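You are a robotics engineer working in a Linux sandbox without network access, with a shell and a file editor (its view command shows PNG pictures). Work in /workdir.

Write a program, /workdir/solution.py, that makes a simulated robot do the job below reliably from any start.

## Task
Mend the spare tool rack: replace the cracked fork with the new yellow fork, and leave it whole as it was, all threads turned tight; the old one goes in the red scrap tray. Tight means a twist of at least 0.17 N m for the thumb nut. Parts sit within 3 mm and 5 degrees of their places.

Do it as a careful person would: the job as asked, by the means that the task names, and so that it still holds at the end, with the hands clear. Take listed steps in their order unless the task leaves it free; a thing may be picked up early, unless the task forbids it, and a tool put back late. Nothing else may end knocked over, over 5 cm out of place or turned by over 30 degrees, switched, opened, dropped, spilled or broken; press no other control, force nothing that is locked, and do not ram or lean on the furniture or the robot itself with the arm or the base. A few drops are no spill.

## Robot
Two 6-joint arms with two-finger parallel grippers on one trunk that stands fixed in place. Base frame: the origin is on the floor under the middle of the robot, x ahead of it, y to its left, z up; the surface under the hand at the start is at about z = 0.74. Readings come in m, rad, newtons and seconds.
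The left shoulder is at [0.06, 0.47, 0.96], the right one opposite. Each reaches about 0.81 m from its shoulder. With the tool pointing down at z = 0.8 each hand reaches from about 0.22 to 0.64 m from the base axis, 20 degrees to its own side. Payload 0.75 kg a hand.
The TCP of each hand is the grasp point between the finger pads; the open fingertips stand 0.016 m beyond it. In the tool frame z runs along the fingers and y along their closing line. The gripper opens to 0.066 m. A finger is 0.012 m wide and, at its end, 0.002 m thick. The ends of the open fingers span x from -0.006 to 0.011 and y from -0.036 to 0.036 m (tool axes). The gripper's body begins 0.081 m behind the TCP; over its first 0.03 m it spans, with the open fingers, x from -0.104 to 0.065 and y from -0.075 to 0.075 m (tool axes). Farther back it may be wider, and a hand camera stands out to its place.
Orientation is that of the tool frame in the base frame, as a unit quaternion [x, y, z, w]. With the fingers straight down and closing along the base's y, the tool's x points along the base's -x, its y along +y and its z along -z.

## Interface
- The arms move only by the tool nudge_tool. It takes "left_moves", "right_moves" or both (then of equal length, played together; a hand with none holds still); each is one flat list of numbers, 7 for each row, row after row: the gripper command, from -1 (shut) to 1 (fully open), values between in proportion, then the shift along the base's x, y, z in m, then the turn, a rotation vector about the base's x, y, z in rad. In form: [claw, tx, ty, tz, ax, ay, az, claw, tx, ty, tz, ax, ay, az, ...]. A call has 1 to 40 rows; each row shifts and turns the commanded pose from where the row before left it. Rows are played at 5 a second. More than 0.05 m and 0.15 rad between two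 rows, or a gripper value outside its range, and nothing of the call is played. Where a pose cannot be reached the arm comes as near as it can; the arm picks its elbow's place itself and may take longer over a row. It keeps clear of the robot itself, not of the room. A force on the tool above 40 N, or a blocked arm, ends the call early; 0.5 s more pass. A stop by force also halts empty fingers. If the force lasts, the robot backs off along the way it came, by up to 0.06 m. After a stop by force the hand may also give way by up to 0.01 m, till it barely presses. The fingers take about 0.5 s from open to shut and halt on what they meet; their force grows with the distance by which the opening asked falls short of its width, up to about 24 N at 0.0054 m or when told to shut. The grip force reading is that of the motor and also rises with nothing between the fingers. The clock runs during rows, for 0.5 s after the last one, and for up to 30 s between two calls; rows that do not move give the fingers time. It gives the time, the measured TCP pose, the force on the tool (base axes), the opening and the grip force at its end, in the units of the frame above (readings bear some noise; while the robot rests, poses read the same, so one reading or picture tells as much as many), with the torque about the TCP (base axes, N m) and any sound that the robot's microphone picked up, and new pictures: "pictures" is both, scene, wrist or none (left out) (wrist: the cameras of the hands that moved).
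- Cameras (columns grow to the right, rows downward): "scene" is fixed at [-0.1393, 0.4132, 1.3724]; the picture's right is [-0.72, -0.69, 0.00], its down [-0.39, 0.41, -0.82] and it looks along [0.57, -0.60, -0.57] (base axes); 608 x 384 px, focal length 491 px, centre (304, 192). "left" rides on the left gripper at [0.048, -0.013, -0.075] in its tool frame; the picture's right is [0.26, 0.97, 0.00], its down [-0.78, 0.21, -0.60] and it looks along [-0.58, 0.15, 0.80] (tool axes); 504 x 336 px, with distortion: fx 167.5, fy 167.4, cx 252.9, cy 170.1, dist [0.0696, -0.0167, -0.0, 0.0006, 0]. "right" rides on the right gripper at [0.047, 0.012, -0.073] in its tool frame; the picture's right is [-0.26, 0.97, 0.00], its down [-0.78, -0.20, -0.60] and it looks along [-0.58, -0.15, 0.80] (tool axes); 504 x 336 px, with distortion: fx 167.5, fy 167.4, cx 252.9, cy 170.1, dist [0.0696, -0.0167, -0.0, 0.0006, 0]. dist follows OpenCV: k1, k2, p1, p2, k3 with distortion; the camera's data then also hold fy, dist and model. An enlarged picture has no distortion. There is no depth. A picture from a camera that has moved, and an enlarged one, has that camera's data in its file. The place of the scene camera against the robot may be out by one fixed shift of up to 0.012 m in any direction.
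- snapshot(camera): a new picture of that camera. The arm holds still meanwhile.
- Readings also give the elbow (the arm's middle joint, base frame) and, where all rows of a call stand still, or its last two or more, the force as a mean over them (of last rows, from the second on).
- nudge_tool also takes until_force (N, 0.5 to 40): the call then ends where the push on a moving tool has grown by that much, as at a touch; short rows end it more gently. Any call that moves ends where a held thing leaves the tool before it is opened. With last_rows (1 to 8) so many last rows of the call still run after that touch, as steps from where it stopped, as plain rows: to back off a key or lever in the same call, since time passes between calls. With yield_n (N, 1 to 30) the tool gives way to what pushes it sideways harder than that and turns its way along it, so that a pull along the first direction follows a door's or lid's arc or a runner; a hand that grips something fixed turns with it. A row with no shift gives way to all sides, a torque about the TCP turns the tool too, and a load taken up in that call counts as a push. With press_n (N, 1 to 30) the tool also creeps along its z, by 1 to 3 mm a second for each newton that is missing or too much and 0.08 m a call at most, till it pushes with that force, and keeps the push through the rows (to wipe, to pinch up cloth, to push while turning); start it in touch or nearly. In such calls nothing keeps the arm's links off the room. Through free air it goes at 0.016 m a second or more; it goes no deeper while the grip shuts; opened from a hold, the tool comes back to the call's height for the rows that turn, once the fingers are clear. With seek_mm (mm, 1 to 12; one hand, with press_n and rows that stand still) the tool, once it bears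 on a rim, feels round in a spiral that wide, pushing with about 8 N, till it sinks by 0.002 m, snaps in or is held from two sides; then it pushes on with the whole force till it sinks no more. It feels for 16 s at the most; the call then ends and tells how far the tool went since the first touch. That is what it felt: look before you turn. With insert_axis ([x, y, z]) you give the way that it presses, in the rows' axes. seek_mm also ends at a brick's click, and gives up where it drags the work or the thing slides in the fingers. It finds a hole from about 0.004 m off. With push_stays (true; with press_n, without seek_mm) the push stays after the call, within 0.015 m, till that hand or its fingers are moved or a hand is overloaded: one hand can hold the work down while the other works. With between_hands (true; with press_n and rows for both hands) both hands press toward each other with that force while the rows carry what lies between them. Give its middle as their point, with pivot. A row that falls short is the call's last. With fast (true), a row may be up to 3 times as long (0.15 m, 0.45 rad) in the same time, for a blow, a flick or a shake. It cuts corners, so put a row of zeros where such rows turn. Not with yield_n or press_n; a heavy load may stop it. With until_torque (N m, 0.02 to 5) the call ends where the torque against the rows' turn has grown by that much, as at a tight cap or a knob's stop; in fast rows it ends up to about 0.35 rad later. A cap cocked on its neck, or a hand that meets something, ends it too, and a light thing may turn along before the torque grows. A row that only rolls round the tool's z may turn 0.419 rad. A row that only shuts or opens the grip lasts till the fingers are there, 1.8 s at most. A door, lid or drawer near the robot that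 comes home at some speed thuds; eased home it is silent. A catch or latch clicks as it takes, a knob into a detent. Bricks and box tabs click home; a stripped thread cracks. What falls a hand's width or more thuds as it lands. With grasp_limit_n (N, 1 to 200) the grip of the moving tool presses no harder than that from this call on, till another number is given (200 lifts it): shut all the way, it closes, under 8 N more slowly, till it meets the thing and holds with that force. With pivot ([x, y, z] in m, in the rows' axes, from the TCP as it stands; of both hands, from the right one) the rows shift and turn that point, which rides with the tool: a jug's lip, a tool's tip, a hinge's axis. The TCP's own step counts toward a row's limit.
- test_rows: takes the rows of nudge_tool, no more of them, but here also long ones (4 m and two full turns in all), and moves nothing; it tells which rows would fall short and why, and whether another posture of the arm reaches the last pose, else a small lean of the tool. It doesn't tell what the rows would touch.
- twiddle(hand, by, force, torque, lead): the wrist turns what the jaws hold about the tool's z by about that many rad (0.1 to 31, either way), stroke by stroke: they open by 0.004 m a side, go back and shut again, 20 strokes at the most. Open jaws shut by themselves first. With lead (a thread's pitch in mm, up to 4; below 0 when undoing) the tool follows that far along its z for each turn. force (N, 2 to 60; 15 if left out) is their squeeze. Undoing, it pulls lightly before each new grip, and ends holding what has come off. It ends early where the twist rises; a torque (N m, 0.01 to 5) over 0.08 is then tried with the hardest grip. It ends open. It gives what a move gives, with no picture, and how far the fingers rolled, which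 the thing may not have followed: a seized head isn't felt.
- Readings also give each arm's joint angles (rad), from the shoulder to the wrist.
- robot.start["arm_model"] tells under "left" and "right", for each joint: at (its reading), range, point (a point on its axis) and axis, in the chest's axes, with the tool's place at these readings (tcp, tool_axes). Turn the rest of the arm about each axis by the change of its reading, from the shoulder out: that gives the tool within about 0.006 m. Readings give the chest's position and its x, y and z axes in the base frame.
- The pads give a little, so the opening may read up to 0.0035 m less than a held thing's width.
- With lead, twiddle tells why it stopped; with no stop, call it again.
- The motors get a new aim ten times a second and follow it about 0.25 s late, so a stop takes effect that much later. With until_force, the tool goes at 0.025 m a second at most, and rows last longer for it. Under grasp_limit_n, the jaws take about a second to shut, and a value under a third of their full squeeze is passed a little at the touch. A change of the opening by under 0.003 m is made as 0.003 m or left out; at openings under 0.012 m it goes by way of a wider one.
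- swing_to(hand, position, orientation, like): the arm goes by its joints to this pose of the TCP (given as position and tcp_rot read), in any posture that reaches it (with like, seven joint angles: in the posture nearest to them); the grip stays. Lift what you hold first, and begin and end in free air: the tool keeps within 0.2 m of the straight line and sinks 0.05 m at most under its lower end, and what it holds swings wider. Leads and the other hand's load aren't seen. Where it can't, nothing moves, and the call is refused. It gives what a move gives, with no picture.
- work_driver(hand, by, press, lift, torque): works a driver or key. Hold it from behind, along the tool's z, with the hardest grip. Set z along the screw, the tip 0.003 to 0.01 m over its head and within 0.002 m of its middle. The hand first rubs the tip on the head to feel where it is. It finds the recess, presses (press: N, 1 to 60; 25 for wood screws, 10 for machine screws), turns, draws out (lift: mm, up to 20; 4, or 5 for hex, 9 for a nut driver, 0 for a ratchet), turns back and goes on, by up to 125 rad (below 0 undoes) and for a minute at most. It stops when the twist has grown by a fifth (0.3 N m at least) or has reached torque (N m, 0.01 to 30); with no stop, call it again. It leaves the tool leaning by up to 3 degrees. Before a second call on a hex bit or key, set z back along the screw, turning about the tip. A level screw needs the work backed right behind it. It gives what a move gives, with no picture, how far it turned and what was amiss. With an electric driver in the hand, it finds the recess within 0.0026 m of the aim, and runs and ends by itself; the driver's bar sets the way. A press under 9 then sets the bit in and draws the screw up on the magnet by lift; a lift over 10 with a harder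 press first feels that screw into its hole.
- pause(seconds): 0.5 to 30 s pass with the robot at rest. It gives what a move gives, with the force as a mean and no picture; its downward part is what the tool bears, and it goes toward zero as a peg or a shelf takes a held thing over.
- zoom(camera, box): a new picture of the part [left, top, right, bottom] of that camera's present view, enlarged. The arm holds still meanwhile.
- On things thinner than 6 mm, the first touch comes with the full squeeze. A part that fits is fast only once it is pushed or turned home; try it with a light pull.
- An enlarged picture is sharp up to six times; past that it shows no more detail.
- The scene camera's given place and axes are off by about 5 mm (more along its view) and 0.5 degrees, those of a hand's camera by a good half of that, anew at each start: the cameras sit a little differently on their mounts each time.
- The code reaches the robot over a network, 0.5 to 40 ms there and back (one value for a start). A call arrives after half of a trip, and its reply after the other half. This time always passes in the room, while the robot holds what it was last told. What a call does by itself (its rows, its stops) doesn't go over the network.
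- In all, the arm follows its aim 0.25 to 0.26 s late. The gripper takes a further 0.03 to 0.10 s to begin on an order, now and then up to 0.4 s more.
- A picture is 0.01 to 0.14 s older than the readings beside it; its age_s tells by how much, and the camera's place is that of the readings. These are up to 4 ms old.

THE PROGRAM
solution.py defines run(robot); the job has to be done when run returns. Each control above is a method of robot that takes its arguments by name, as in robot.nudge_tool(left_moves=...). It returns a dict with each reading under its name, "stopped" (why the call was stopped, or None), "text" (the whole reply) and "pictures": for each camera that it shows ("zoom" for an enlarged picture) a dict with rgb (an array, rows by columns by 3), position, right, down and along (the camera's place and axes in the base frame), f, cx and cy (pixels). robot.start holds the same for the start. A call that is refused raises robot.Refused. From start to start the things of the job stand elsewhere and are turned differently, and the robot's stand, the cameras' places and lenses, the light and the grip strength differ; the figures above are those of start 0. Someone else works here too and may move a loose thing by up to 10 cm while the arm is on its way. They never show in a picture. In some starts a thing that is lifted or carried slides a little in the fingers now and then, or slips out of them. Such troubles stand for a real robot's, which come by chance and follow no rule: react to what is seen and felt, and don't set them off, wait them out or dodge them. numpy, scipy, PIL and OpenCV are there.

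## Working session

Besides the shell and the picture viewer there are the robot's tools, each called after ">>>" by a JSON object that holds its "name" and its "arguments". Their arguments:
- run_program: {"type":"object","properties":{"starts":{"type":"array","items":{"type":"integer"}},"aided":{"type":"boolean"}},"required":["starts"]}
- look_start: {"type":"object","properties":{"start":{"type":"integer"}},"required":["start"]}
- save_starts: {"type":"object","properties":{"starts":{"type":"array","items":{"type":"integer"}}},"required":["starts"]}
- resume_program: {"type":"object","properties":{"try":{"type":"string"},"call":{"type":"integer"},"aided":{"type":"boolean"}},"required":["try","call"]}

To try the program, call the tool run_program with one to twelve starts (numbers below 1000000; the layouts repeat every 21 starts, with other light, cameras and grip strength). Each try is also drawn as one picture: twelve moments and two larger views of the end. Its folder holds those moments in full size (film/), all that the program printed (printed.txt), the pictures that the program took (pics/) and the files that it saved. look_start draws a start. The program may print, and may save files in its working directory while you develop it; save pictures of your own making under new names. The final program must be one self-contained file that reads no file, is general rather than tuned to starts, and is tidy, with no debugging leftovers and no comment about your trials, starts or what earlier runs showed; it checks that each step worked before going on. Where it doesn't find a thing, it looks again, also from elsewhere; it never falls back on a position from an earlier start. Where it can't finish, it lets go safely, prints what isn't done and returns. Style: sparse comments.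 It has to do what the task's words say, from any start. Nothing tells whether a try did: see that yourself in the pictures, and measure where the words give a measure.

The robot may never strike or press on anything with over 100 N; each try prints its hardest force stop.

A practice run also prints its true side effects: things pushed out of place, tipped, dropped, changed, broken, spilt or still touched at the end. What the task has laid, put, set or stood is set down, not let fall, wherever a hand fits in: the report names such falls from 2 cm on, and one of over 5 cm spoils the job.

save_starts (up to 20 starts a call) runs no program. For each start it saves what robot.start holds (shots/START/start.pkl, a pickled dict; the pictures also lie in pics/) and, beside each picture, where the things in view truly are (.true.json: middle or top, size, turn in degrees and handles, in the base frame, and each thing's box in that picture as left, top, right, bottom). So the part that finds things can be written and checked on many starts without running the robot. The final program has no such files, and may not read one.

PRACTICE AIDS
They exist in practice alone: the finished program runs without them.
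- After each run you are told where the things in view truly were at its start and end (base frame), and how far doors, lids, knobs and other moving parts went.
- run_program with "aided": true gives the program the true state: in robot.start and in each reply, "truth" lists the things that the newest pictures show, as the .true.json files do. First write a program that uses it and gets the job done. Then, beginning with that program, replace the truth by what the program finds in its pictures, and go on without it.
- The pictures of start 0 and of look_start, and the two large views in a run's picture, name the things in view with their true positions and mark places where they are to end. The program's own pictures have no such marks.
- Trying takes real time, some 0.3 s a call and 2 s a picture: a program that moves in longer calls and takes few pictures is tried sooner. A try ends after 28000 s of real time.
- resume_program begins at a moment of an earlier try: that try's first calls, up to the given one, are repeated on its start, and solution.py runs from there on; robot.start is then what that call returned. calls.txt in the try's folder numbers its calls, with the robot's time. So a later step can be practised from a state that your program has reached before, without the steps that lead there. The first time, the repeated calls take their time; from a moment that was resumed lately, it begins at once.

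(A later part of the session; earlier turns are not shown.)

```bash
cd /workdir && cat src/plan.py src/head.py src/dev.py src/main_dev.py src/mock.py src/sim.py mk.sh res.py build.py sub.py
```

```text
from itertools import product
from eye import *


def shell(mesh, step=.018):
    """Points on the surface of a mesh's bounding box."""
    low, high = mesh.verts.min(0), mesh.verts.max(0)
    P = np.stack(np.meshgrid(*[np.linspace(a, b, int((b - a) / step) + 2) for a, b in zip(low, high)]), -1).reshape(-1, 3)
    return P[((P == low) | (P == high)).any(1)]


def points_of(parts):
    return np.concatenate([np.zeros((0, 3))] + [apply(L, shell(m)) for m, L in parts])


BODY_BOXES = [box(*size, UNKNOWN) for size in ((-25, 31, -75, 75, -124, -97), (-115, -25, -24, 24, -166, -108),
                                                (31, 62, -26, 26, -116, -86), (-35, 35, -35, 35, -250, -124))]
BODY = np.concatenate([shell(m, step) for m, step in zip(BODY_BOXES, (.016, .02, .012, .03))])
JAWS, FOREARM_BOX = box(-26, 25, -50, 50, -97, 0, UNKNOWN), box(-30, 330, -35, 35, -35, 35, UNKNOWN)
FINGER_POINTS = np.concatenate([shell(box(*size, UNKNOWN), step) for size, step in (
    ((-10, 7, 1, 9, -15.1, -15), .016), ((-16, 10, 3, 16, -30.1, -30), .016), ((-26, 25, 4, 27, -97, -54), .022))])
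# The instruction board behind the rack and the neighbouring job to its right.
KEEP_OUT = [(box(0, 100, -220, 220, -130, 350, UNKNOWN), shift(.076) @ turn(y=.48)),
            (box(55, 200, -220, 220, -105, -40, UNKNOWN), np.eye(4)),
            (box(-250, 300, -900, -470, -105, 30, UNKNOWN), np.eye(4))]
PLATFORM = box(-300, 185, -800, 800, 0, 835, UNKNOWN)


class Room:
    """Obstacles as boxes, and an arm's distance from them."""

    def __init__(self, parts):
        low, high = (np.array([f(m.verts, axis=0) for m, _ in parts]) for f in (np.min, np.max))
        back = np.array([inv(L) for _, L in parts])
        self.axes = back[:, :3, :3].reshape(-1, 3).T.astype(np.float32)
        self.offset = (back[:, :3, 3] - (low + high) / 2).ravel().astype(np.float32)
        self.half = ((high - low) / 2).ravel().astype(np.float32)

    def distance(self, P):
        d = (np.abs(P.astype(np.float32) @ self.axes + self.offset) - self.half).reshape(len(P), -1, 3)
        outside = np.maximum(d, 0)
        square = np.einsum('ijk,ijk->ij', outside, outside).min(1, initial=1)
        return np.sqrt(square) if square.all() else np.sqrt(square) + np.minimum(d.max(2).min(1), 0)

    def clearance(self, hand, q, width, extra=()):
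        """Least distance of the hand, its forearm and extra points of the hand from the obstacles."""
        T, F = hand.tip_at(q), hand.frames(q)
        jaw = FINGER_POINTS + (0, width / 2, 0)
        P = apply(T, np.concatenate([jaw, jaw * (1, -1, 1), BODY, np.reshape(extra, (-1, 3))]))
        forearm = apply(T @ inv(F[5] @ shift(HAND) @ WRIST_TO_TOOL @ TIP), np.linspace(F[2][:3, 3], F[3][:3, 3], 8))
        d = self.distance(np.concatenate([P, forearm]))
        return min(2 * d[:2 * len(jaw)].min(), d[2 * len(jaw):-8].min(), d[-8:].min() - .04)

    def rate(self, hand, poses, width):
        """Above 0 if the hand can take all these poses; 1 if it does so with ease."""
        score = 1.
        for T in poses:
            q = hand.joints(T)
            if q is None:
                return 0.
            score = min(score, (q[2] - LIMITS[2, 0]) / .2, (q - LIMITS[:, 0]).min() / .2, (LIMITS[:, 1] - q).min() / .2,
                        (self.clearance(hand, q, width) - .003) / .01)
            if score <= 0:
                return 0.
        return score

    def route(self, hand, T, width, extra=()):
        """Joint path to T that keeps clear of the obstacles."""
        goal = hand.path([T])[0]
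        tips = np.array([(x, y * (width / 2 + .002), 0) for x in (-.005, .005) for y in (-1, 1)])
        extra = np.concatenate([tips, np.reshape(extra, (-1, 3))])
        ends = [(q, self.clearance(hand, q, width, extra) - .001) for q in (hand.q, goal)]
        need = lambda q: min(.015, *[room + .15 * np.linalg.norm((q - end) * LEVERS) for end, room in ends])
        best = -.008, None
        for poses in detours(hand.tip, T):
            path = joint_path([q for q in (hand.q, *map(hand.joints, poses), goal) if q is not None])
            spare = 1.
            for q in path:
                spare = min(spare, self.clearance(hand, q, width, extra) - need(q))
                if spare <= best[0]:
                    break
            if spare >= 0:
                return path
            best = max(best, (spare, path), key=first)
        if best[1] is None:
            raise Trouble('there is no free way')
        return best[1]


def detours(start, goal):
    """Poses to go by: first higher ones nearer to the robot, then any."""
    lift = lambda A, x, z: shift(min(x - A[0, 3], 0), 0, max(z - A[2, 3], 0)) @ A
    for x, z in [(1, -1)] + [(x, z) for z in (-.06, -.02, .03, .08, .13, .18) for x in (1, -.16, -.21)]:
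        legs = [[lift(A, 1, z), A @ shift(z=-.05), lift(A, x, -1) if x < 0 else shift(-.04) @ A] for A in (start, goal)]
        for A, B in product(*legs):
            yield A, lift(A, x, z), lift(B, x, z), B
    for near, far, last in np.random.default_rng(0).uniform((-.1, -.1, 0), (.05, .1, .15), (500, 3, 3)):
        yield shift(*near / 2) @ start, shift(*2 * far) @ between(start, goal, .5), shift(*last / 2) @ goal


def joint_path(stops, step=.025):
    path = []
    for a, b in zip(stops, stops[1:]):
        length = max(np.linalg.norm((b - a) * LEVERS), abs(b - a).max() * step / .12)
        if length > 1e-4:
            path += list(np.linspace(a, b, int(length / step) + 2)[1:])
    return path or stops[-1:]
import base64, pickle, time, zlib
np.set_printoptions(precision=1, suppress=True, linewidth=170)
def fmt(T):
    v=untwist(T); return '%s %s'%(v[:3]*1000, np.degrees(v[3:]))
def off(a,T):
    return '%s %s'%((a.tip[:3,3]-T[:3,3])*1000, np.degrees(untwist(a.tip@inv(T))[3:]))
class Spy:
    def __init__(self,robot,n=0):
        self.r,self.start,self.Refused,self.n,self.t,self.truth=robot,robot.start,robot.Refused,n,0,{}
        self.last=robot.start
    def __getattr__(self,k):
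        def f(**a):
            self.n+=1; r=getattr(self.r,k)(**a); self.t=r.get('time_s',self.t); self.last=r
            if 'sound' in r['text'] or 'heard' in r['text']: print('   SOUND',self.n,[l for l in r['text'].split('\n') if 'sound' in l or 'heard' in l])
            return r
        return f
def truerack(robot):
    f=[t for t in robot.start.get('truth',[]) if t['name']=='cracked fork']
    return pose(None,f[0]['centre'])@turn(z=np.radians(f[0]['yaw']-90))@shift(.018,0,-.004) if f else None
def tru(w,name,near=None,r=.05):
    out=[]
    if getattr(w,'rack',None) is None: return out
    for t in w.robot.last.get('truth',[]):
        if 'centre' not in t: continue
        c=apply(inv(w.rack),t['centre'])
        if name in t['name'] and (near is None or np.linalg.norm(c[:2]-near[:2])<r):
            out.append('%s yaw %.0f tilt %s'%(c*1000,(t['yaw']-np.degrees(np.arctan2(w.rack[1,0],w.rack[0,0]))-90+180)%360-180,t['tilt']))
    return out
PLAIN=(int,float,bool,str,np.ndarray,np.generic,tuple,dict,type(None))
def dump(w,name=None):
    objs=[w]+w.hands+w.parts
    ix=lambda v:[i for i,x in enumerate(objs) if x is v][0]
    def enc(o): return {k:(('@',ix(v)) if any(v is x for x in objs) else ('G',ix(v.hand),v.T,v.width) if isinstance(v,Grasp) else v) for k,v in o.__dict__.items() if k not in ('reply','grip','home','width','depth','turns','height') and (isinstance(v,PLAIN) or any(v is x for x in objs))}
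    pickle.dump((w.robot.n,[enc(o) for o in objs]),open('ck_%s.pkl'%(name or w.robot.n),'wb'))
def restore(cls,robot,blob):
    n,st=pickle.loads(zlib.decompress(base64.b64decode(blob)))
    spy=Spy(robot,n); fake=dict(robot.start); z=dict(rgb=np.zeros((8,8,3),np.uint8),f=1,cx=1,cy=1,right=[1,0,0],down=[0,1,0],along=[0,0,1],position=[0,0,0])
    fake['pictures']={'left':z,'right':z}
    if 'left_position' not in fake: fake.update(robot.pause(seconds=.5)); fake['pictures']={'left':z,'right':z}; spy.n+=1
    spy.start=fake; w=cls(spy); objs=[w]+w.hands+w.parts
    for o,d in zip(objs,st):
        for k,v in d.items():
            tag=v[0] if isinstance(v,tuple) and v and isinstance(v[0],str) else None
            setattr(o,k,objs[v[1]] if tag=='@' else Grasp(objs[v[1]],*v[2:]) if tag=='G' else v)
    for h in w.hands: h.note(fake)
    for h in w.hands: h.swing(h.q-h.lag(h.q,0))
    return w
class Dev(Job):
    def note(self,what,hand,G,part):
        s='%3d %5.0f %-9s %s w%.1f'%(self.robot.n,self.robot.t,what,off(hand,G),hand.width*1000)
        if what.split()[0] in TRUE and getattr(self,'rack',None) is not None:
            self.robot.snapshot(camera=hand.name); c={'cracked fork':(-.018,0,.0045),'new fork':(-.018,0,.0045),'clamp strip':(0,0,.004),'thumb nut':(0,0,.007),'tool holder':(0,0,.004)}[part.name]
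            P=part.pose@shift(*c); s+=' | %s | %s'%(fmt(P),tru(self,{'new fork':'yellow fork'}.get(part.name,part.name),P[:3,3],.03))
        print(s)
    def persist(self,step,*a):
        t=time.process_time(); name=step.__name__+'_'+'_'.join(getattr(x,'name','').split(' ')[0] for x in a[:1])
        print('=== %s call %d t %.0f'%(name,self.robot.n,self.robot.t)); dump(self,'%d_%s'%(self.robot.n,name)); super().persist(step,*a)
    def keep(self,hand,part=None,T=None):
        items=self.items(lambda p:p is not part)+(part.items(T) if part else [])+[(m,hand.tip@L) for m,L in fingers(hand.width)]
        CAMS[self.robot.n]=(hand.tip@hand.mount,[(REG[id(m)],L) for m,L in items],hand.tip); pickle.dump(CAMS,open('cams.pkl','wb'))
    def spot(self,hand,part,view):
        ok=super().spot(hand,part,view); print('    spot',self.robot.n,part.name,ok and fmt(part.T)); self.keep(hand); return ok
    def measure(self,hand,part,*a,**k):
        T,share=super().measure(hand,part,*a,**k); self.keep(hand,part,T); print('    measure',self.robot.n,part.name,'%.2f'%share,fmt(inv(part.pose@part.grip)@T@part.grip)); return T,share
    def look(self,hand,least=.5):
        T=hand.tip; share=hand.locate(self.items(lambda p: p.mounted), self.held(hand), least=least); self.keep(hand); print('    look',self.robot.n,'%.2f'%share,off(hand,T)); return share>least
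CAMS={}; REG={id(eval(k)):k for k in 'FORK OLD_FORK STRIP NUT STUD RAIL BASE TABLE_TOP'.split()+['HOLDER[%d]'%i for i in range(len(HOLDER))]+['TRAY[%d]'%i for i in range(5)]+['FINGERS[%d][%d]'%(s,i) for s in(-1,1) for i in range(3)]}
TRUE={'held','lies','pulled','out','parked','down','over','probe','seat','true'}
import builtins, traceback
LOG=[]
def print(*a,**k):
    s=' '.join(str(x) for x in a); LOG.append(s); open('log.txt','a').write(s+'\n')
def run(robot):
    t=time.process_time()
    try: main(robot)
    except Exception as e: print(traceback.format_exc()); LOG.append(repr(e))
    builtins.print(LOG[-1][:200],'| cpu',int(time.process_time()-t))
def main(robot):
    w=Dev(Spy(robot)); w.rack=truerack(robot); w.mend(); print('DONE',w.robot.n,w.robot.t)
import sys,json,pickle,time; sys.path.insert(0,'src')
from job import *
np.set_printoptions(precision=1,suppress=True,linewidth=170)
def truth(s):
    out=[]
    for c in ('scene','left','right'): out+=json.load(open(f'shots/{s}/pics/000_{c}.true.json'))['things']
    f=[t for t in out if t['name']=='cracked fork'][0]; P=lambda f:pose(None,f['centre'])@turn(z=np.radians(f['yaw']-90))@shift(.018,0,-.004)
    n=[t for t in out if t['name']=='yellow fork' and t['centre'][2]<.8]
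    return P(f),(inv(P(f))@P(n[0]) if n else None)
class R:
    def __init__(s,st): s.start=pickle.load(open(f'shots/{st}/start.pkl','rb'))
def make(s,cls=Job):
    w=cls(R(s)); rack,new=truth(s)
    for h in w.hands: h.base=inv(rack); h.q=h.solve(tool((.26,-.36*h.sign,1.08),0,10)); h.cmd=h.q.copy(); h.read=h.fk(h.q)
    w.new.T=None if new is None else level(new,TABLE_Z); w.tray.T=shift(-.097,-.283,TABLE_Z); w.assign_hands(); return w
def load_ck(run,name,start,cls=Job):
    import glob
    n,st=pickle.load(open(glob.glob(f'runs/{run}*')[0]+f'/ck_{name}.pkl','rb')); w=cls(R(start)); objs=[w]+w.hands+w.parts
    for o,d in zip(objs,st):
        for k,v in d.items():
            tag=v[0] if isinstance(v,tuple) and v and isinstance(v[0],str) else None
            setattr(o,k,objs[v[1]] if tag=='@' else Grasp(objs[v[1]],*v[2:]) if tag=='G' else v)
    return w
def fmt(T):
    v=untwist(T); return '%s %s'%(v[:3]*1000, np.degrees(v[3:]))
"""Kinematic dry run of the whole plan."""
from mock import *
import job, traceback
class Dry(Job):
    verbose=False
    def setup(w):
        w.worst=(1,None); w.moves=0; w.log=[]
        for h in w.hands:
            def follow(path,width=None,h=h,**k):
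                h.q=path[-1].copy(); h.cmd=h.q.copy(); h.read=h.fk(h.q); w.moves+=1
                if width is not None: h.grip(width)
                return True
            def grip(width,h=h,**k):
                h.width=width if width>0 else w.expect; return h.width
            h.follow,h.grip,h.relax,h.swing=follow,grip,lambda:None,lambda q,h=h:h.follow([q])
            h.look=lambda *a:None; h.width=OPEN
    def travel(w,hand,T,width=None):
        room=w.room(hand); ex=points_of(w.held(hand)); wd=max(hand.width,width or 0); path=room.route(hand,T,wd,ex)
        c=min(room.clearance(hand,q,wd,ex) for q in path)
        if c<w.worst[0]: w.worst=c,w.step
        hand.follow(path,width=width)
    def look(w,*a): return True
    def measure(w,hand,part,*a,**k): return part.pose,1.
    def spot(w,*a): return True
    def prepare(w): return True
    def take(w,part,grasp): w.expect=grasp.width; w.log.append(f'{grasp.hand.name[0]}:{part.name.split()[0]}'); return super().take(part,grasp)
    def lower(w,hand,G,depth):
        p=[p for p in w.parts if p.hand is hand][0]; z=w.floor
        hand.move(raised(hand.tip,z-p.pose[2,3])); return True
    def set_down(w,part,T): w.floor=T[2,3]; w.log.append('(%d,%d)'%tuple(T[:2,3]*1000)); return super().set_down(part,T)
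    def put_on(w,part,seat,yaw=0.): w.floor=seat; return super().put_on(part,seat,yaw)
    def reach_nut(w,nut,plan): w.expect=.02; w.off=True; return super().reach_nut(nut,plan)
    def start_nut(w,nut): w.off=False; return super().start_nut(nut)
    def comes_off(w,nut): return w.off
    def twist_nut(w,nut,plan): return .3,1
    def grip_holder(w,g): w.expect=g.width; return super().grip_holder(g)
    def hand_over(w,hand):
        r=super().hand_over(hand); w.log.append('meet(%d,%d) L%.2f q4 %.1f'%(*w.holder.pose[:2,3]*1000,w.lever(hand,w.holder.pose),hand.q[4])); return r
    def hold_aside(w):
        r=super().hold_aside(); w.log.append('aside(%d,%d) L%.2f'%(*w.holder.pose[:2,3]*1000,w.lever(w.helper,w.holder.pose))); return r
    def holder_yaw(w,hand): w.yaws=getattr(w,'yaws',0)+1; return 30 if w.yaws==1 else 0
    def look_for(w,hands,part,place):
        T=w.tray0 if part is w.tray else w.where[part]; r=super().look_for(hands,part,place); part.T=T; return r
    def search(w,hands,part): w.tray0=w.tray.T; w.where={part:part.T}; super().search(hands,part)
    def regroup(w): raise
    def persist(w,step,*a):
        w.step=step.__name__+' '+' '.join(getattr(x,'name','') for x in a[:1]); t=time.process_time(); super().persist(step,*a)
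        if w.verbose: print(w.step,'%.1f'%(time.process_time()-t),w.log[-2:])
def dry(s,change=None):
    w=make(s,Dry); w.setup(); t=time.process_time()
    if w.new.T is None: w.new.T=shift(-.15,.2,TABLE_Z)
    if change: change(w)
    try: w.mend(); res='ok'
    except Trouble as e: res=f'FAIL in {w.step}: {e}'+(traceback.format_exc() if Dry.verbose else '')
    print(s,w.worker.name,res,'cpu %.0f'%(time.process_time()-t),'worst %.1f %s'%(w.worst[0]*1000,w.worst[1]),' '.join(w.log),flush=True)
if __name__=='__main__':
    Dry.verbose=len(sys.argv)==2
    for s in sys.argv[1:]: dry(int(s))
python3 build.py vis model arm eye find plan world job head src/dev.py ${1:-/tmp/main.py} && python3 -c "import solution"
import sys,glob,base64,zlib,os,pickle
d=glob.glob(f'runs/{sys.argv[1]}*')[0]; raw=open(f'{d}/ck_{sys.argv[2]}.pkl','rb').read()
print(os.path.basename(d),'call',pickle.loads(raw)[0])
open('/tmp/blob.py','w').write('BLOB="%s"\n'%base64.b64encode(zlib.compress(raw)).decode())
os.system('python3 build.py vis model arm eye find plan world job head src/dev.py /tmp/blob.py /tmp/main.py && python3 -c "import solution"')
import sys,re
local=('vis','model','kin','arm','eye','plan','job','find','world')
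out=[];imports=[]
for f in sys.argv[1:]:
    s=open(f if '/' in f else f'src/{f}.py').read()
    keep=[]
    for l in s.split('\n'):
        m=re.match(r'from (\w+) import \*',l)
        if m and m.group(1) in local: continue
        if re.match(r'(import|from) ',l):
            if l not in imports: imports.append(l)
            continue
        keep.append(l)
    out.append('\n'.join(keep).strip('\n'))
imports.sort(key=lambda l:(l.startswith('from'),l))
open('solution.py','w').write('\n'.join(imports)+'\n\n'+'\n\n\n'.join(out)+'\n')
def sub(f,a,b):
    f=f if '/' in f else f'src/{f}.py'
    s=open(f).read(); assert s.count(a)==1,(f,a,s.count(a)); open(f,'w').write(s.replace(a,b))
def rep(f,start,end,new):
    f=f if '/' in f else f'src/{f}.py'
    s=open(f).read(); assert s.count(start)==1,(f,start,s.count(start)); a=s.index(start); b=s.index(end,a+1) if end else len(s); open(f,'w').write(s[:a]+new+s[b:])
```

```bash
cd /workdir && ls runs | tail -20 && grep -n -A40 "=== dismount_cracked" runs/032_start102/log.txt | cut -c1-220 | head -70
```

```text
027_start3
027_start35
027_start5
027_start6
027_start7
028_start15
029_start16
030_start0
030_start16
030_start5
030_start6
031_start16
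032_start100
032_start101
032_start102
032_start103
032_start105
032_start106
032_start110
032_start111
252:=== dismount_cracked call 547 t 1159
253-    look 551 0.57 [-0.1  0.1  0.4] [-0.1  0.   0. ]
254-    look 554 0.56 [0.4 0.2 0.3] [-0.1  0.   0.1]
255-    look 559 0.55 [0.1 0.  0.2] [ 0.1 -0.1  0. ]
256-564  1188 down      [ 0.8 -0.9 -1.1] [-0.1 -0.4 -0.2] w65.9 | [-18.    0.    4.5] [0. 0. 0.] | ['[-18.   1.   4.] yaw -1 tilt 0']
257-568  1194 lift      [  0.6  -3.8 -20.5] [-0.5  1.4 -0.2] w55.8
258-right hand: stopped in row 7 (right hand): the force on the tool passed its limit at 40 N (the readings are from after the stop); the commanded pose is now the measured one
259-570  1197 lift      [  1.2  -3.  -20.5] [-0.7  1.6 -0.2] w55.4
260-right hand: stopped in row 8 (right hand): the force on the tool passed its limit at 40 N (the readings are from after the stop); the commanded pose is now the measured one
261-572  1200 lift      [  1.2  -3.4 -18.3] [-1.3  1.3  0.6] w55.8
262-the cracked fork is stuck
263-    look 577 0.59 [0.1 0.1 0.1] [0.1 0.1 0.1]
264-    look 579 0.60 [0.1 0.4 0.5] [-0.  -0.   0.1]
265-    look 582 0.51 [-0.2 -0.1  0.3] [-0.1  0.   0. ]
266-    look 585 0.44 [-0.   0.3  0.3] [ 0.  -0.1  0.2]
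267-    look 586 0.44 [0.1 0.  0.2] [ 0.  0. -0.]
268-    look 593 0.44 [0.  0.1 0.4] [-0. -0.  0.]
269-    look 594 0.44 [0.  0.1 0.2] [ 0. -0. -0.]
270-597  1239 down      [-0.4  0.  -3.5] [-0.1  0.2  0.3] w65.9 | [-17.2  -0.6  22.2] [-0.7  1.2  0.8] | ['[-18.   0.   4.] yaw 0 tilt 0']
271-    look 606 0.49 [-0.   0.2  0.4] [0. 0. 0.]
272-    look 607 0.48 [0.  0.  0.2] [ 0.  0. -0.]
273-    look 614 0.45 [ 0.2 -0.1  0.4] [-0.  -0.1  0.1]
274-    look 615 0.43 [-0.   0.3  0.2] [ 0.  0. -0.]
275-624  1273 down      [ 1.1 -1.9 -0.4] [-0.1  0.2 -0.2] w65.9 | [-17.2  -0.6  22.2] [-0.7  1.2  0.8] | ['[-18.   0.   4.] yaw 0 tilt 0']
276-    look 632 0.48 [0.  0.1 0.2] [0.1 0.  0. ]
277-    look 633 0.46 [-0.1 -0.3  0.1] [-0.  0.  0.]
278-    look 636 0.41 [0.  0.4 0.3] [0.1 0.1 0. ]
279-    look 637 0.42 [-0.1  0.  -0. ] [-0.  0.  0.]
280-646  1302 down      [1.  0.9 3.9] [ 0.5 -0.1 -0.2] w65.9 | [-17.2  -0.6  22.2] [-0.7  1.2  0.8] | ['[-18.   0.   4.] yaw 0 tilt 0']
281-    look 651 0.52 [0.3 0.1 0.1] [-0.  -0.   0.2]
282-    look 658 0.44 [ 0.  -0.   0.3] [-0.  0. -0.]
283-    look 659 0.44 [-0.   0.  -0.1] [-0.  0.  0.]
284-664  1324 down      [-0.6  0.  -5. ] [-0.1  0.2  0. ] w65.9 | [-17.2  -0.6  22.2] [-0.7  1.2  0.8] | ['[-18.   0.   4.] yaw 0 tilt 0']
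285-    look 672 0.52 [0.3 0.  0.4] [-0.   0.   0.1]
286-    look 679 0.40 [0.5 0.3 0.4] [ 0.  -0.1 -0. ]
287-    look 680 0.41 [-0.1 -0.2  0.1] [-0. -0. -0.]
288-683  1346 down      [-0.2  0.4  1.6] [ 0.1  0.1 -0.1] w65.9 | [-17.2  -0.6  22.2] [-0.7  1.2  0.8] | ['[-18.   0.   4.] yaw 0 tilt 0']
289-    look 692 0.48 [ 0.2 -0.2  0.2] [0.  0.1 0. ]
290-    look 693 0.48 [-0.1  0.   0.3] [-0.  0.  0.]
291-    look 696 0.41 [-0.1  0.2  0.4] [0.  0.1 0.1]
292-    look 697 0.42 [0.1 0.1 0.2] [ 0. -0. -0.]
```

```bash
cd /workdir && tail -60 runs/032_start110/log.txt | cut -c1-200
```

```text
270   748 plan (14, np.float64(-42.0), np.float64(48.0), np.float64(19.5)) [0. 0. 0.] [0. 0. 0.] w34.1
    look 273 0.68 [-0.1  0.6  0.1] [-0.1  0.  -0. ]
    look 275 0.63 [ 0.1  0.3 -0. ] [-0.2  0.  -0.1]
    measure 276 thumb nut 0.01 [-0.  0. -0.] [-0. -0.  0.]
the thumb nut is not where it should be
    spot 279 thumb nut False
    spot 282 thumb nut False
    spot 285 thumb nut False
    spot 288 thumb nut False
    spot 291 thumb nut False
    spot 294 thumb nut False
    spot 297 thumb nut False
    spot 300 thumb nut False
    spot 303 thumb nut False
    spot 306 thumb nut False
    spot 309 thumb nut False
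    spot 312 thumb nut False
    spot 315 thumb nut False
    spot 318 thumb nut False
    spot 321 thumb nut False
    spot 324 thumb nut False
    spot 327 thumb nut False
    spot 330 thumb nut False
    spot 333 thumb nut False
Traceback (most recent call last):
  File "solution.py", line 1228, in persist
    if step(*arguments):
       ~~~~^^^^^^^^^^^^
  File "solution.py", line 1425, in unscrew
    self.reach_nut(nut, plan)
    ~~~~~~~~~~~~~~^^^^^^^^^^^
  File "solution.py", line 1381, in reach_nut
    raise Lost(nut)
<run_path>.Lost: the thumb nut is not where it should be

During handling of the above exception, another exception occurred:

Traceback (most recent call last):
  File "solution.py", line 1871, in run
    try: main(robot)
         ~~~~^^^^^^^
  File "solution.py", line 1877, in main
    w=Dev(Spy(robot)); w.rack=truerack(robot); w.mend(); print('DONE',w.robot.n,w.robot.t)
                                               ~~~~~~^^
  File "solution.py", line 1776, in mend
    self.persist(self.unscrew, nut)
    ~~~~~~~~~~~~^^^^^^^^^^^^^^^^^^^
  File "solution.py", line 1854, in persist
    print('=== %s call %d t %.0f'%(name,self.robot.n,self.robot.t)); dump(self,'%d_%s'%(self.robot.n,name)); super().persist(step,*a)
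                                                                                                             ~~~~~~~~~~~~~~~^^^^^^^^^
  File "solution.py", line 1232, in persist
    self.recover(lost.part)
    ~~~~~~~~~~~~^^^^^^^^^^^
  File "solution.py", line 1247, in recover
    self.search(self.free_hands(), part)
    ~~~~~~~~~~~^^^^^^^^^^^^^^^^^^^^^^^^^
  File "solution.py", line 990, in search
    raise Trouble(f'the {part.name} is not to be seen')
<run_path>.Trouble: the thumb nut is not to be seen
```

```bash
cd /workdir && sed -n 1,400p runs/032_start110/log.txt | grep -v spot | head -110 | cut -c1-170
```

```text
    look 8 0.70 [-11.3  -8.9  -4.4] [-0.4  1.6 -1.9]
    look 11 0.64 [-2.6  0.  -3.6] [-0.2 -0.1 -0.1]
    look 13 0.78 [ 0.8 -0.2 -0.1] [-0.1  0.  -0.1]
    look 15 0.65 [ 0.3  1.  -0.5] [-0.1  0.  -0.2]
    look 17 0.69 [ 0.2 -0.2 -0.2] [-0.1  0.  -0. ]
    look 23 0.77 [1.8 0.5 0.8] [0.5 0.  0.3]
    look 25 0.84 [-0.1  0.2 -0.9] [-0.2  0.5 -0.1]
    look 27 0.79 [0.8 0.5 0.4] [ 0.1 -0.1  0.2]
    look 29 0.71 [ 0.4 -0.1  0.5] [-0.2  0.   0. ]
    look 31 0.69 [ 0.6 -0.6 -0.2] [-0.3  0.1 -0. ]
=== stage_new call 43 t 121
=== pull_holder_ call 43 t 121
    look 46 0.61 [0.4 0.  0. ] [-0.2 -0.1 -0.1]
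    look 48 0.54 [ 0.5 -0.  -0. ] [-0.1 -0.  -0.1]
 51   138 pull 0    [-28.4  -0.4   1.1] [-0.1 -0.7  0.1] w30.0
 52   141 out       [-83.4   2.1  -2.7] [ 0.2 -0.5  0.5] w30.0 | [-140.3    2.1    1.3] [ 0.2 -0.5  0.5] | ['[-140.    4.    0.] yaw -179 tilt 180']
=== offer_holder_ call 53 t 141
    measure 55 tool holder 0.60 [-0.  0. -0.] [-0.  0. -0.]
=== hand_over_right call 55 t 145
    look 58 0.76 [-0.2 -0.5  0.5] [-0.1 -0.1  0.1]
    measure 59 tool holder 0.69 [-2.3  1.9  0.3] [0.3 0.2 0.4]
    measure 61 tool holder 0.76 [-1.8  1.6  0.4] [ 0.2 -0.2  0.5]
 63   159 true at   [ 1.1 -0.1  0.3] [-0.  -0.2  0. ] w30.0 | [-198.6  -90.4   14.7] [-0.2 -0.5  0.5] | ['[-199.  -89.   14.] yaw -179 tilt 179']
 65   160 true gripped [ 0.6 -0.2  0.2] [-0.1 -0.2  0.2] w11.8 | [-199.   -90.8   14.6] [-0.2 -0.5  0.5] | ['[-199.  -89.   14.] yaw -179 tilt 179']
 71   166 true handed [1.2 0.3 1.2] [ 0.  -0.3 -0. ] w11.8 | [-199.1  -88.    15.6] [ 0.  -0.8  0.8] | ['[-198.  -89.   15.] yaw -179 tilt 179']
=== hold_aside_ call 72 t 166
 74   177 parked    [-0.3 -0.8 -0.8] [-0.   0.5  0.3] w11.8 | [-171.  -400.8   23.2] [ 0.  -0.2  1.1] | ['[-170. -403.   23.] yaw -179 tilt 179']
=== unscrew_thumb call 75 t 177
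 75   177 plan (4, np.float64(-36.0), np.float64(72.0), np.float64(18.0)) [0. 0. 0.] [0. 0. 0.] w50.2
    look 78 0.73 [ 0.8 -0.1 -0.1] [-0.  -0.1 -0.1]
    look 81 0.72 [0.3 0.3 0.4] [-0.  -0.  -0.1]
    measure 82 thumb nut 0.95 [-0.1 -0.  -2.2] [-0.  0.  0.]
 96   213 ready     [-0.7  0.7 -2.2] [-0.2  0.2 -1.1] w34.1
 97   219 turned    [-3.6 -2.3 -2.6] [ 0.3  0.8 -0.5] w19.2
 98   227 ready     [ 0.   1.  -0.3] [-0.1  0.3 -0.4] w34.3
 99   233 turned    [-3.2 -1.8 -0.8] [ 0.5  0.5 -0.6] w19.2
101   242 ready     [0.9 0.2 0.1] [-0.1 -0.1 -0.4] w34.3
102   248 turned    [-3.1 -1.6 -0.2] [ 0.4  0.5 -0.3] w19.2
104   257 ready     [0.9 0.6 0.3] [-0.2 -0.1 -0.3] w34.3
105   263 turned    [-2.9 -1.8  0.1] [ 0.3  0.3 -0.8] w19.2
113   281 ready     [-0.6 -1.1 -1.2] [-0.1 -0.1 -1.5] w34.3
114   287 turned    [-1.9 -0.2 -1.9] [ 0.4  0.4 -0.3] w19.4
118   299 ready     [-0.1  0.2  2.5] [-0.1  0.  -0.2] w34.6
119   305 turned    [-2.6 -1.5  1.7] [ 0.6  0.5 -0.6] w19.4
123   317 ready     [-0.1  0.8 -2.8] [ 0.1  0.1 -0.4] w34.3
124   323 turned    [-2.9 -1.3 -3. ] [ 0.5  0.5 -0.6] w19.2
126   332 ready     [ 0.6  0.  -0.6] [-0.1  0.2 -0.6] w34.3
127   338 turned    [-2.5 -1.1 -1.4] [ 0.4  0.6 -0.6] w19.2
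135   355 ready     [ 1.1 -1.4  1.9] [-0.5 -0.3 -1. ] w34.3
136   362 turned    [-2.  -0.6  0.9] [ 0.5  0.2 -0.2] w19.4
144   380 ready     [0.5 0.5 1.4] [-0.2 -0.  -1.3] w34.6
145   386 turned    [-2.9 -1.7  0.6] [ 0.3  0.4 -0.5] w19.2
148   396 ready     [ 0.2 -0.1  1.3] [-0.3 -0.1 -0.4] w34.3
149   403 turned    [-2.3 -0.8  0.9] [ 0.5  0.3 -0.5] w19.4
153   414 ready     [0.2 0.9 0.6] [-0.3 -0.2 -0.3] w34.6
154   420 turned    [-3.3 -2.3  0. ] [ 0.6  0.4 -0.2] w19.2
162   438 ready     [ 0.4 -0.7 -0.2] [-0.2 -0.3 -1.2] w34.3
163   444 turned    [-2.2 -1.   0.2] [ 0.3  0.6 -0.2] w19.4
164   445 pulled    [ 1.1 -0.9 11.4] [-0.1 -0.2  0.1] w19.4 | [ 0.  22.  30.2] [0. 0. 0.] | ['[ 1. 21. 41.] yaw -13 tilt 2']
166   448 lift      [ 0.7 -0.6  7.2] [-0.2 -0.4  0.2] w19.4
    measure 167 thumb nut 0.83 [-0.5 -0.3 -1.4] [-1.1  1.  -0. ]
167   448 held      [ 1.3 -0.7  6.9] [-0.2 -0.3  0.2] w19.4 | [ 1.9 20.  59.9] [-1.4  0.5  0.2] | ['[ 2. 21. 61.] yaw -13 tilt 2']
=== park_thumb call 168 t 448
    measure 171 thumb nut 0.95 [-0.4  1.  -0.7] [-1.2  1.   0.1]
182   477 set True  [ 2.5 -1.5 -1.7] [-0.3 -0.6  0.3] w19.4
    measure 186 thumb nut 1.00 [ 0.1 -0.5 -0.2] [-0. -0.  0.]
186   482 lies      [ 2.1 -1.2 31.7] [ 0.2 -0.1  0.2] w33.6 | [-180.3   76.7  -98.2] [-0.  -0.   0.2] | ['[-179.   77.  -98.] yaw -14 tilt 0']
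=== unscrew_thumb call 187 t 482
187   482 plan (14, np.float64(-42.0), np.float64(48.0), np.float64(19.5)) [0. 0. 0.] [0. 0. 0.] w33.6
    look 190 0.73 [ 0.1  0.7 -0.2] [-0.1 -0.  -0.1]
    look 197 0.71 [0.1 0.5 0.2] [-0.1 -0.1 -0.1]
    measure 198 thumb nut 0.86 [-0.   0.  -0.9] [-0. -0.  0.]
205   511 ready     [-0.7  0.6 -0.7] [ 0.2  0.2 -0.3] w33.6
206   516 turned    [-2.  -0.2 -1.2] [ 0.8  0.4 -0.1] w19.7
207   522 ready     [-1.3 -0.6 -0.4] [-0.2  0.3 -0. ] w33.6
208   527 turned    [-1.6 -0.  -0.6] [ 0.4  0.1 -0.2] w19.7
209   534 ready     [-1.3  0.4 -0.1] [ 0.   0.4 -0.2] w33.6
210   539 turned    [-1.9 -0.1 -0.6] [ 0.6  0.3 -0.1] w19.7
213   548 ready     [-0.5  0.8 -0.5] [ 0.1  0.2 -0.1] w33.6
214   553 turned    [-2.3 -0.4 -1.1] [ 0.6  0.4 -0.1] w19.7
218   564 ready     [ 0.1 -0.9  2.2] [-0.  -0.1  0.1] w33.6
219   569 turned    [-1.1  0.2  0.8] [ 0.6  0.1 -0. ] w19.7
220   576 ready     [-0.9 -0.8  0.4] [-0.   0.3 -0.2] w33.6
221   581 turned    [-1.3  0.4  0.4] [0.7 0.3 0.1] w19.7
225   591 ready     [0.2 1.4 2.5] [ 0.4  0.1 -0.3] w33.6
226   596 turned    [-3.5 -0.8  0.8] [ 0.5  0.5 -0. ] w19.4
227   602 ready     [-0.6 -1.1  0.8] [ 0.1  0.5 -0. ] w34.3
228   607 turned    [-0.9  0.2  0.5] [0.6 0.3 0.1] w19.7
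230   615 ready     [-1.2 -0.1  0.7] [0.1 0.5 0.2] w33.6
231   620 turned    [-1.7 -0.1  0.6] [0.6 0.  0. ] w19.7
233   627 ready     [-1.4  0.  -0.4] [0.1 0.5 0.2] w33.6
234   632 turned    [-2.  -0.2 -0.4] [0.4 0.1 0.1] w19.7
242   648 ready     [-1.2 -1.6  4.5] [-0.2  0.5  1. ] w33.6
243   653 turned    [-0.3  0.8  3.8] [ 0.2 -0.3  0.2] w19.4
245   660 ready     [0.4 0.  0.8] [-0.2 -0.2  0.5] w34.3
246   665 turned    [-2.  -0.   0.6] [ 0.3  0.1 -0.2] w19.7
248   672 ready     [-0.  -0.4  0.8] [-0.1 -0.   0. ] w33.6
249   677 turned    [-1.9  0.1  0.8] [ 0.4 -0.2  0.1] w19.7
251   685 ready     [ 0.4 -0.3 -0.2] [ 0.2 -0.2 -0.1] w33.6
252   690 turned    [-2.1 -0.1 -0.2] [ 0.   0.  -0.1] w19.7
255   699 ready     [-1.4 -0.5  0.3] [0.  0.2 0.4] w33.6
256   704 turned    [-1.6  0.   0.4] [0.1 0.2 0.2] w19.7
258   712 ready     [-0.8 -0.7  1. ] [-0.2 -0.1  0.4] w33.6
259   717 turned    [-1.7 -0.5  3.5] [0.2 0.2 0.2] w19.7
261   724 ready     [-0.7  0.2 -0.8] [0.3 0.5 0.3] w33.6
262   729 turned    [-1.4 -0.9  5.5] [ 0.1 -0.2  0.2] w19.7
266   739 ready     [-1.5 -0.5 -1.2] [-0.1  0.4  0.4] w33.6
267   744 turned    [-1.9 -1.   4.1] [-0.1 -0.   0.4] w0.0
270   748 plan (14, np.float64(-42.0), np.float64(48.0), np.float64(19.5)) [0. 0. 0.] [0. 0. 0.] w34.1
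    look 273 0.68 [-0.1  0.6  0.1] [-0.1  0.  -0. ]
```

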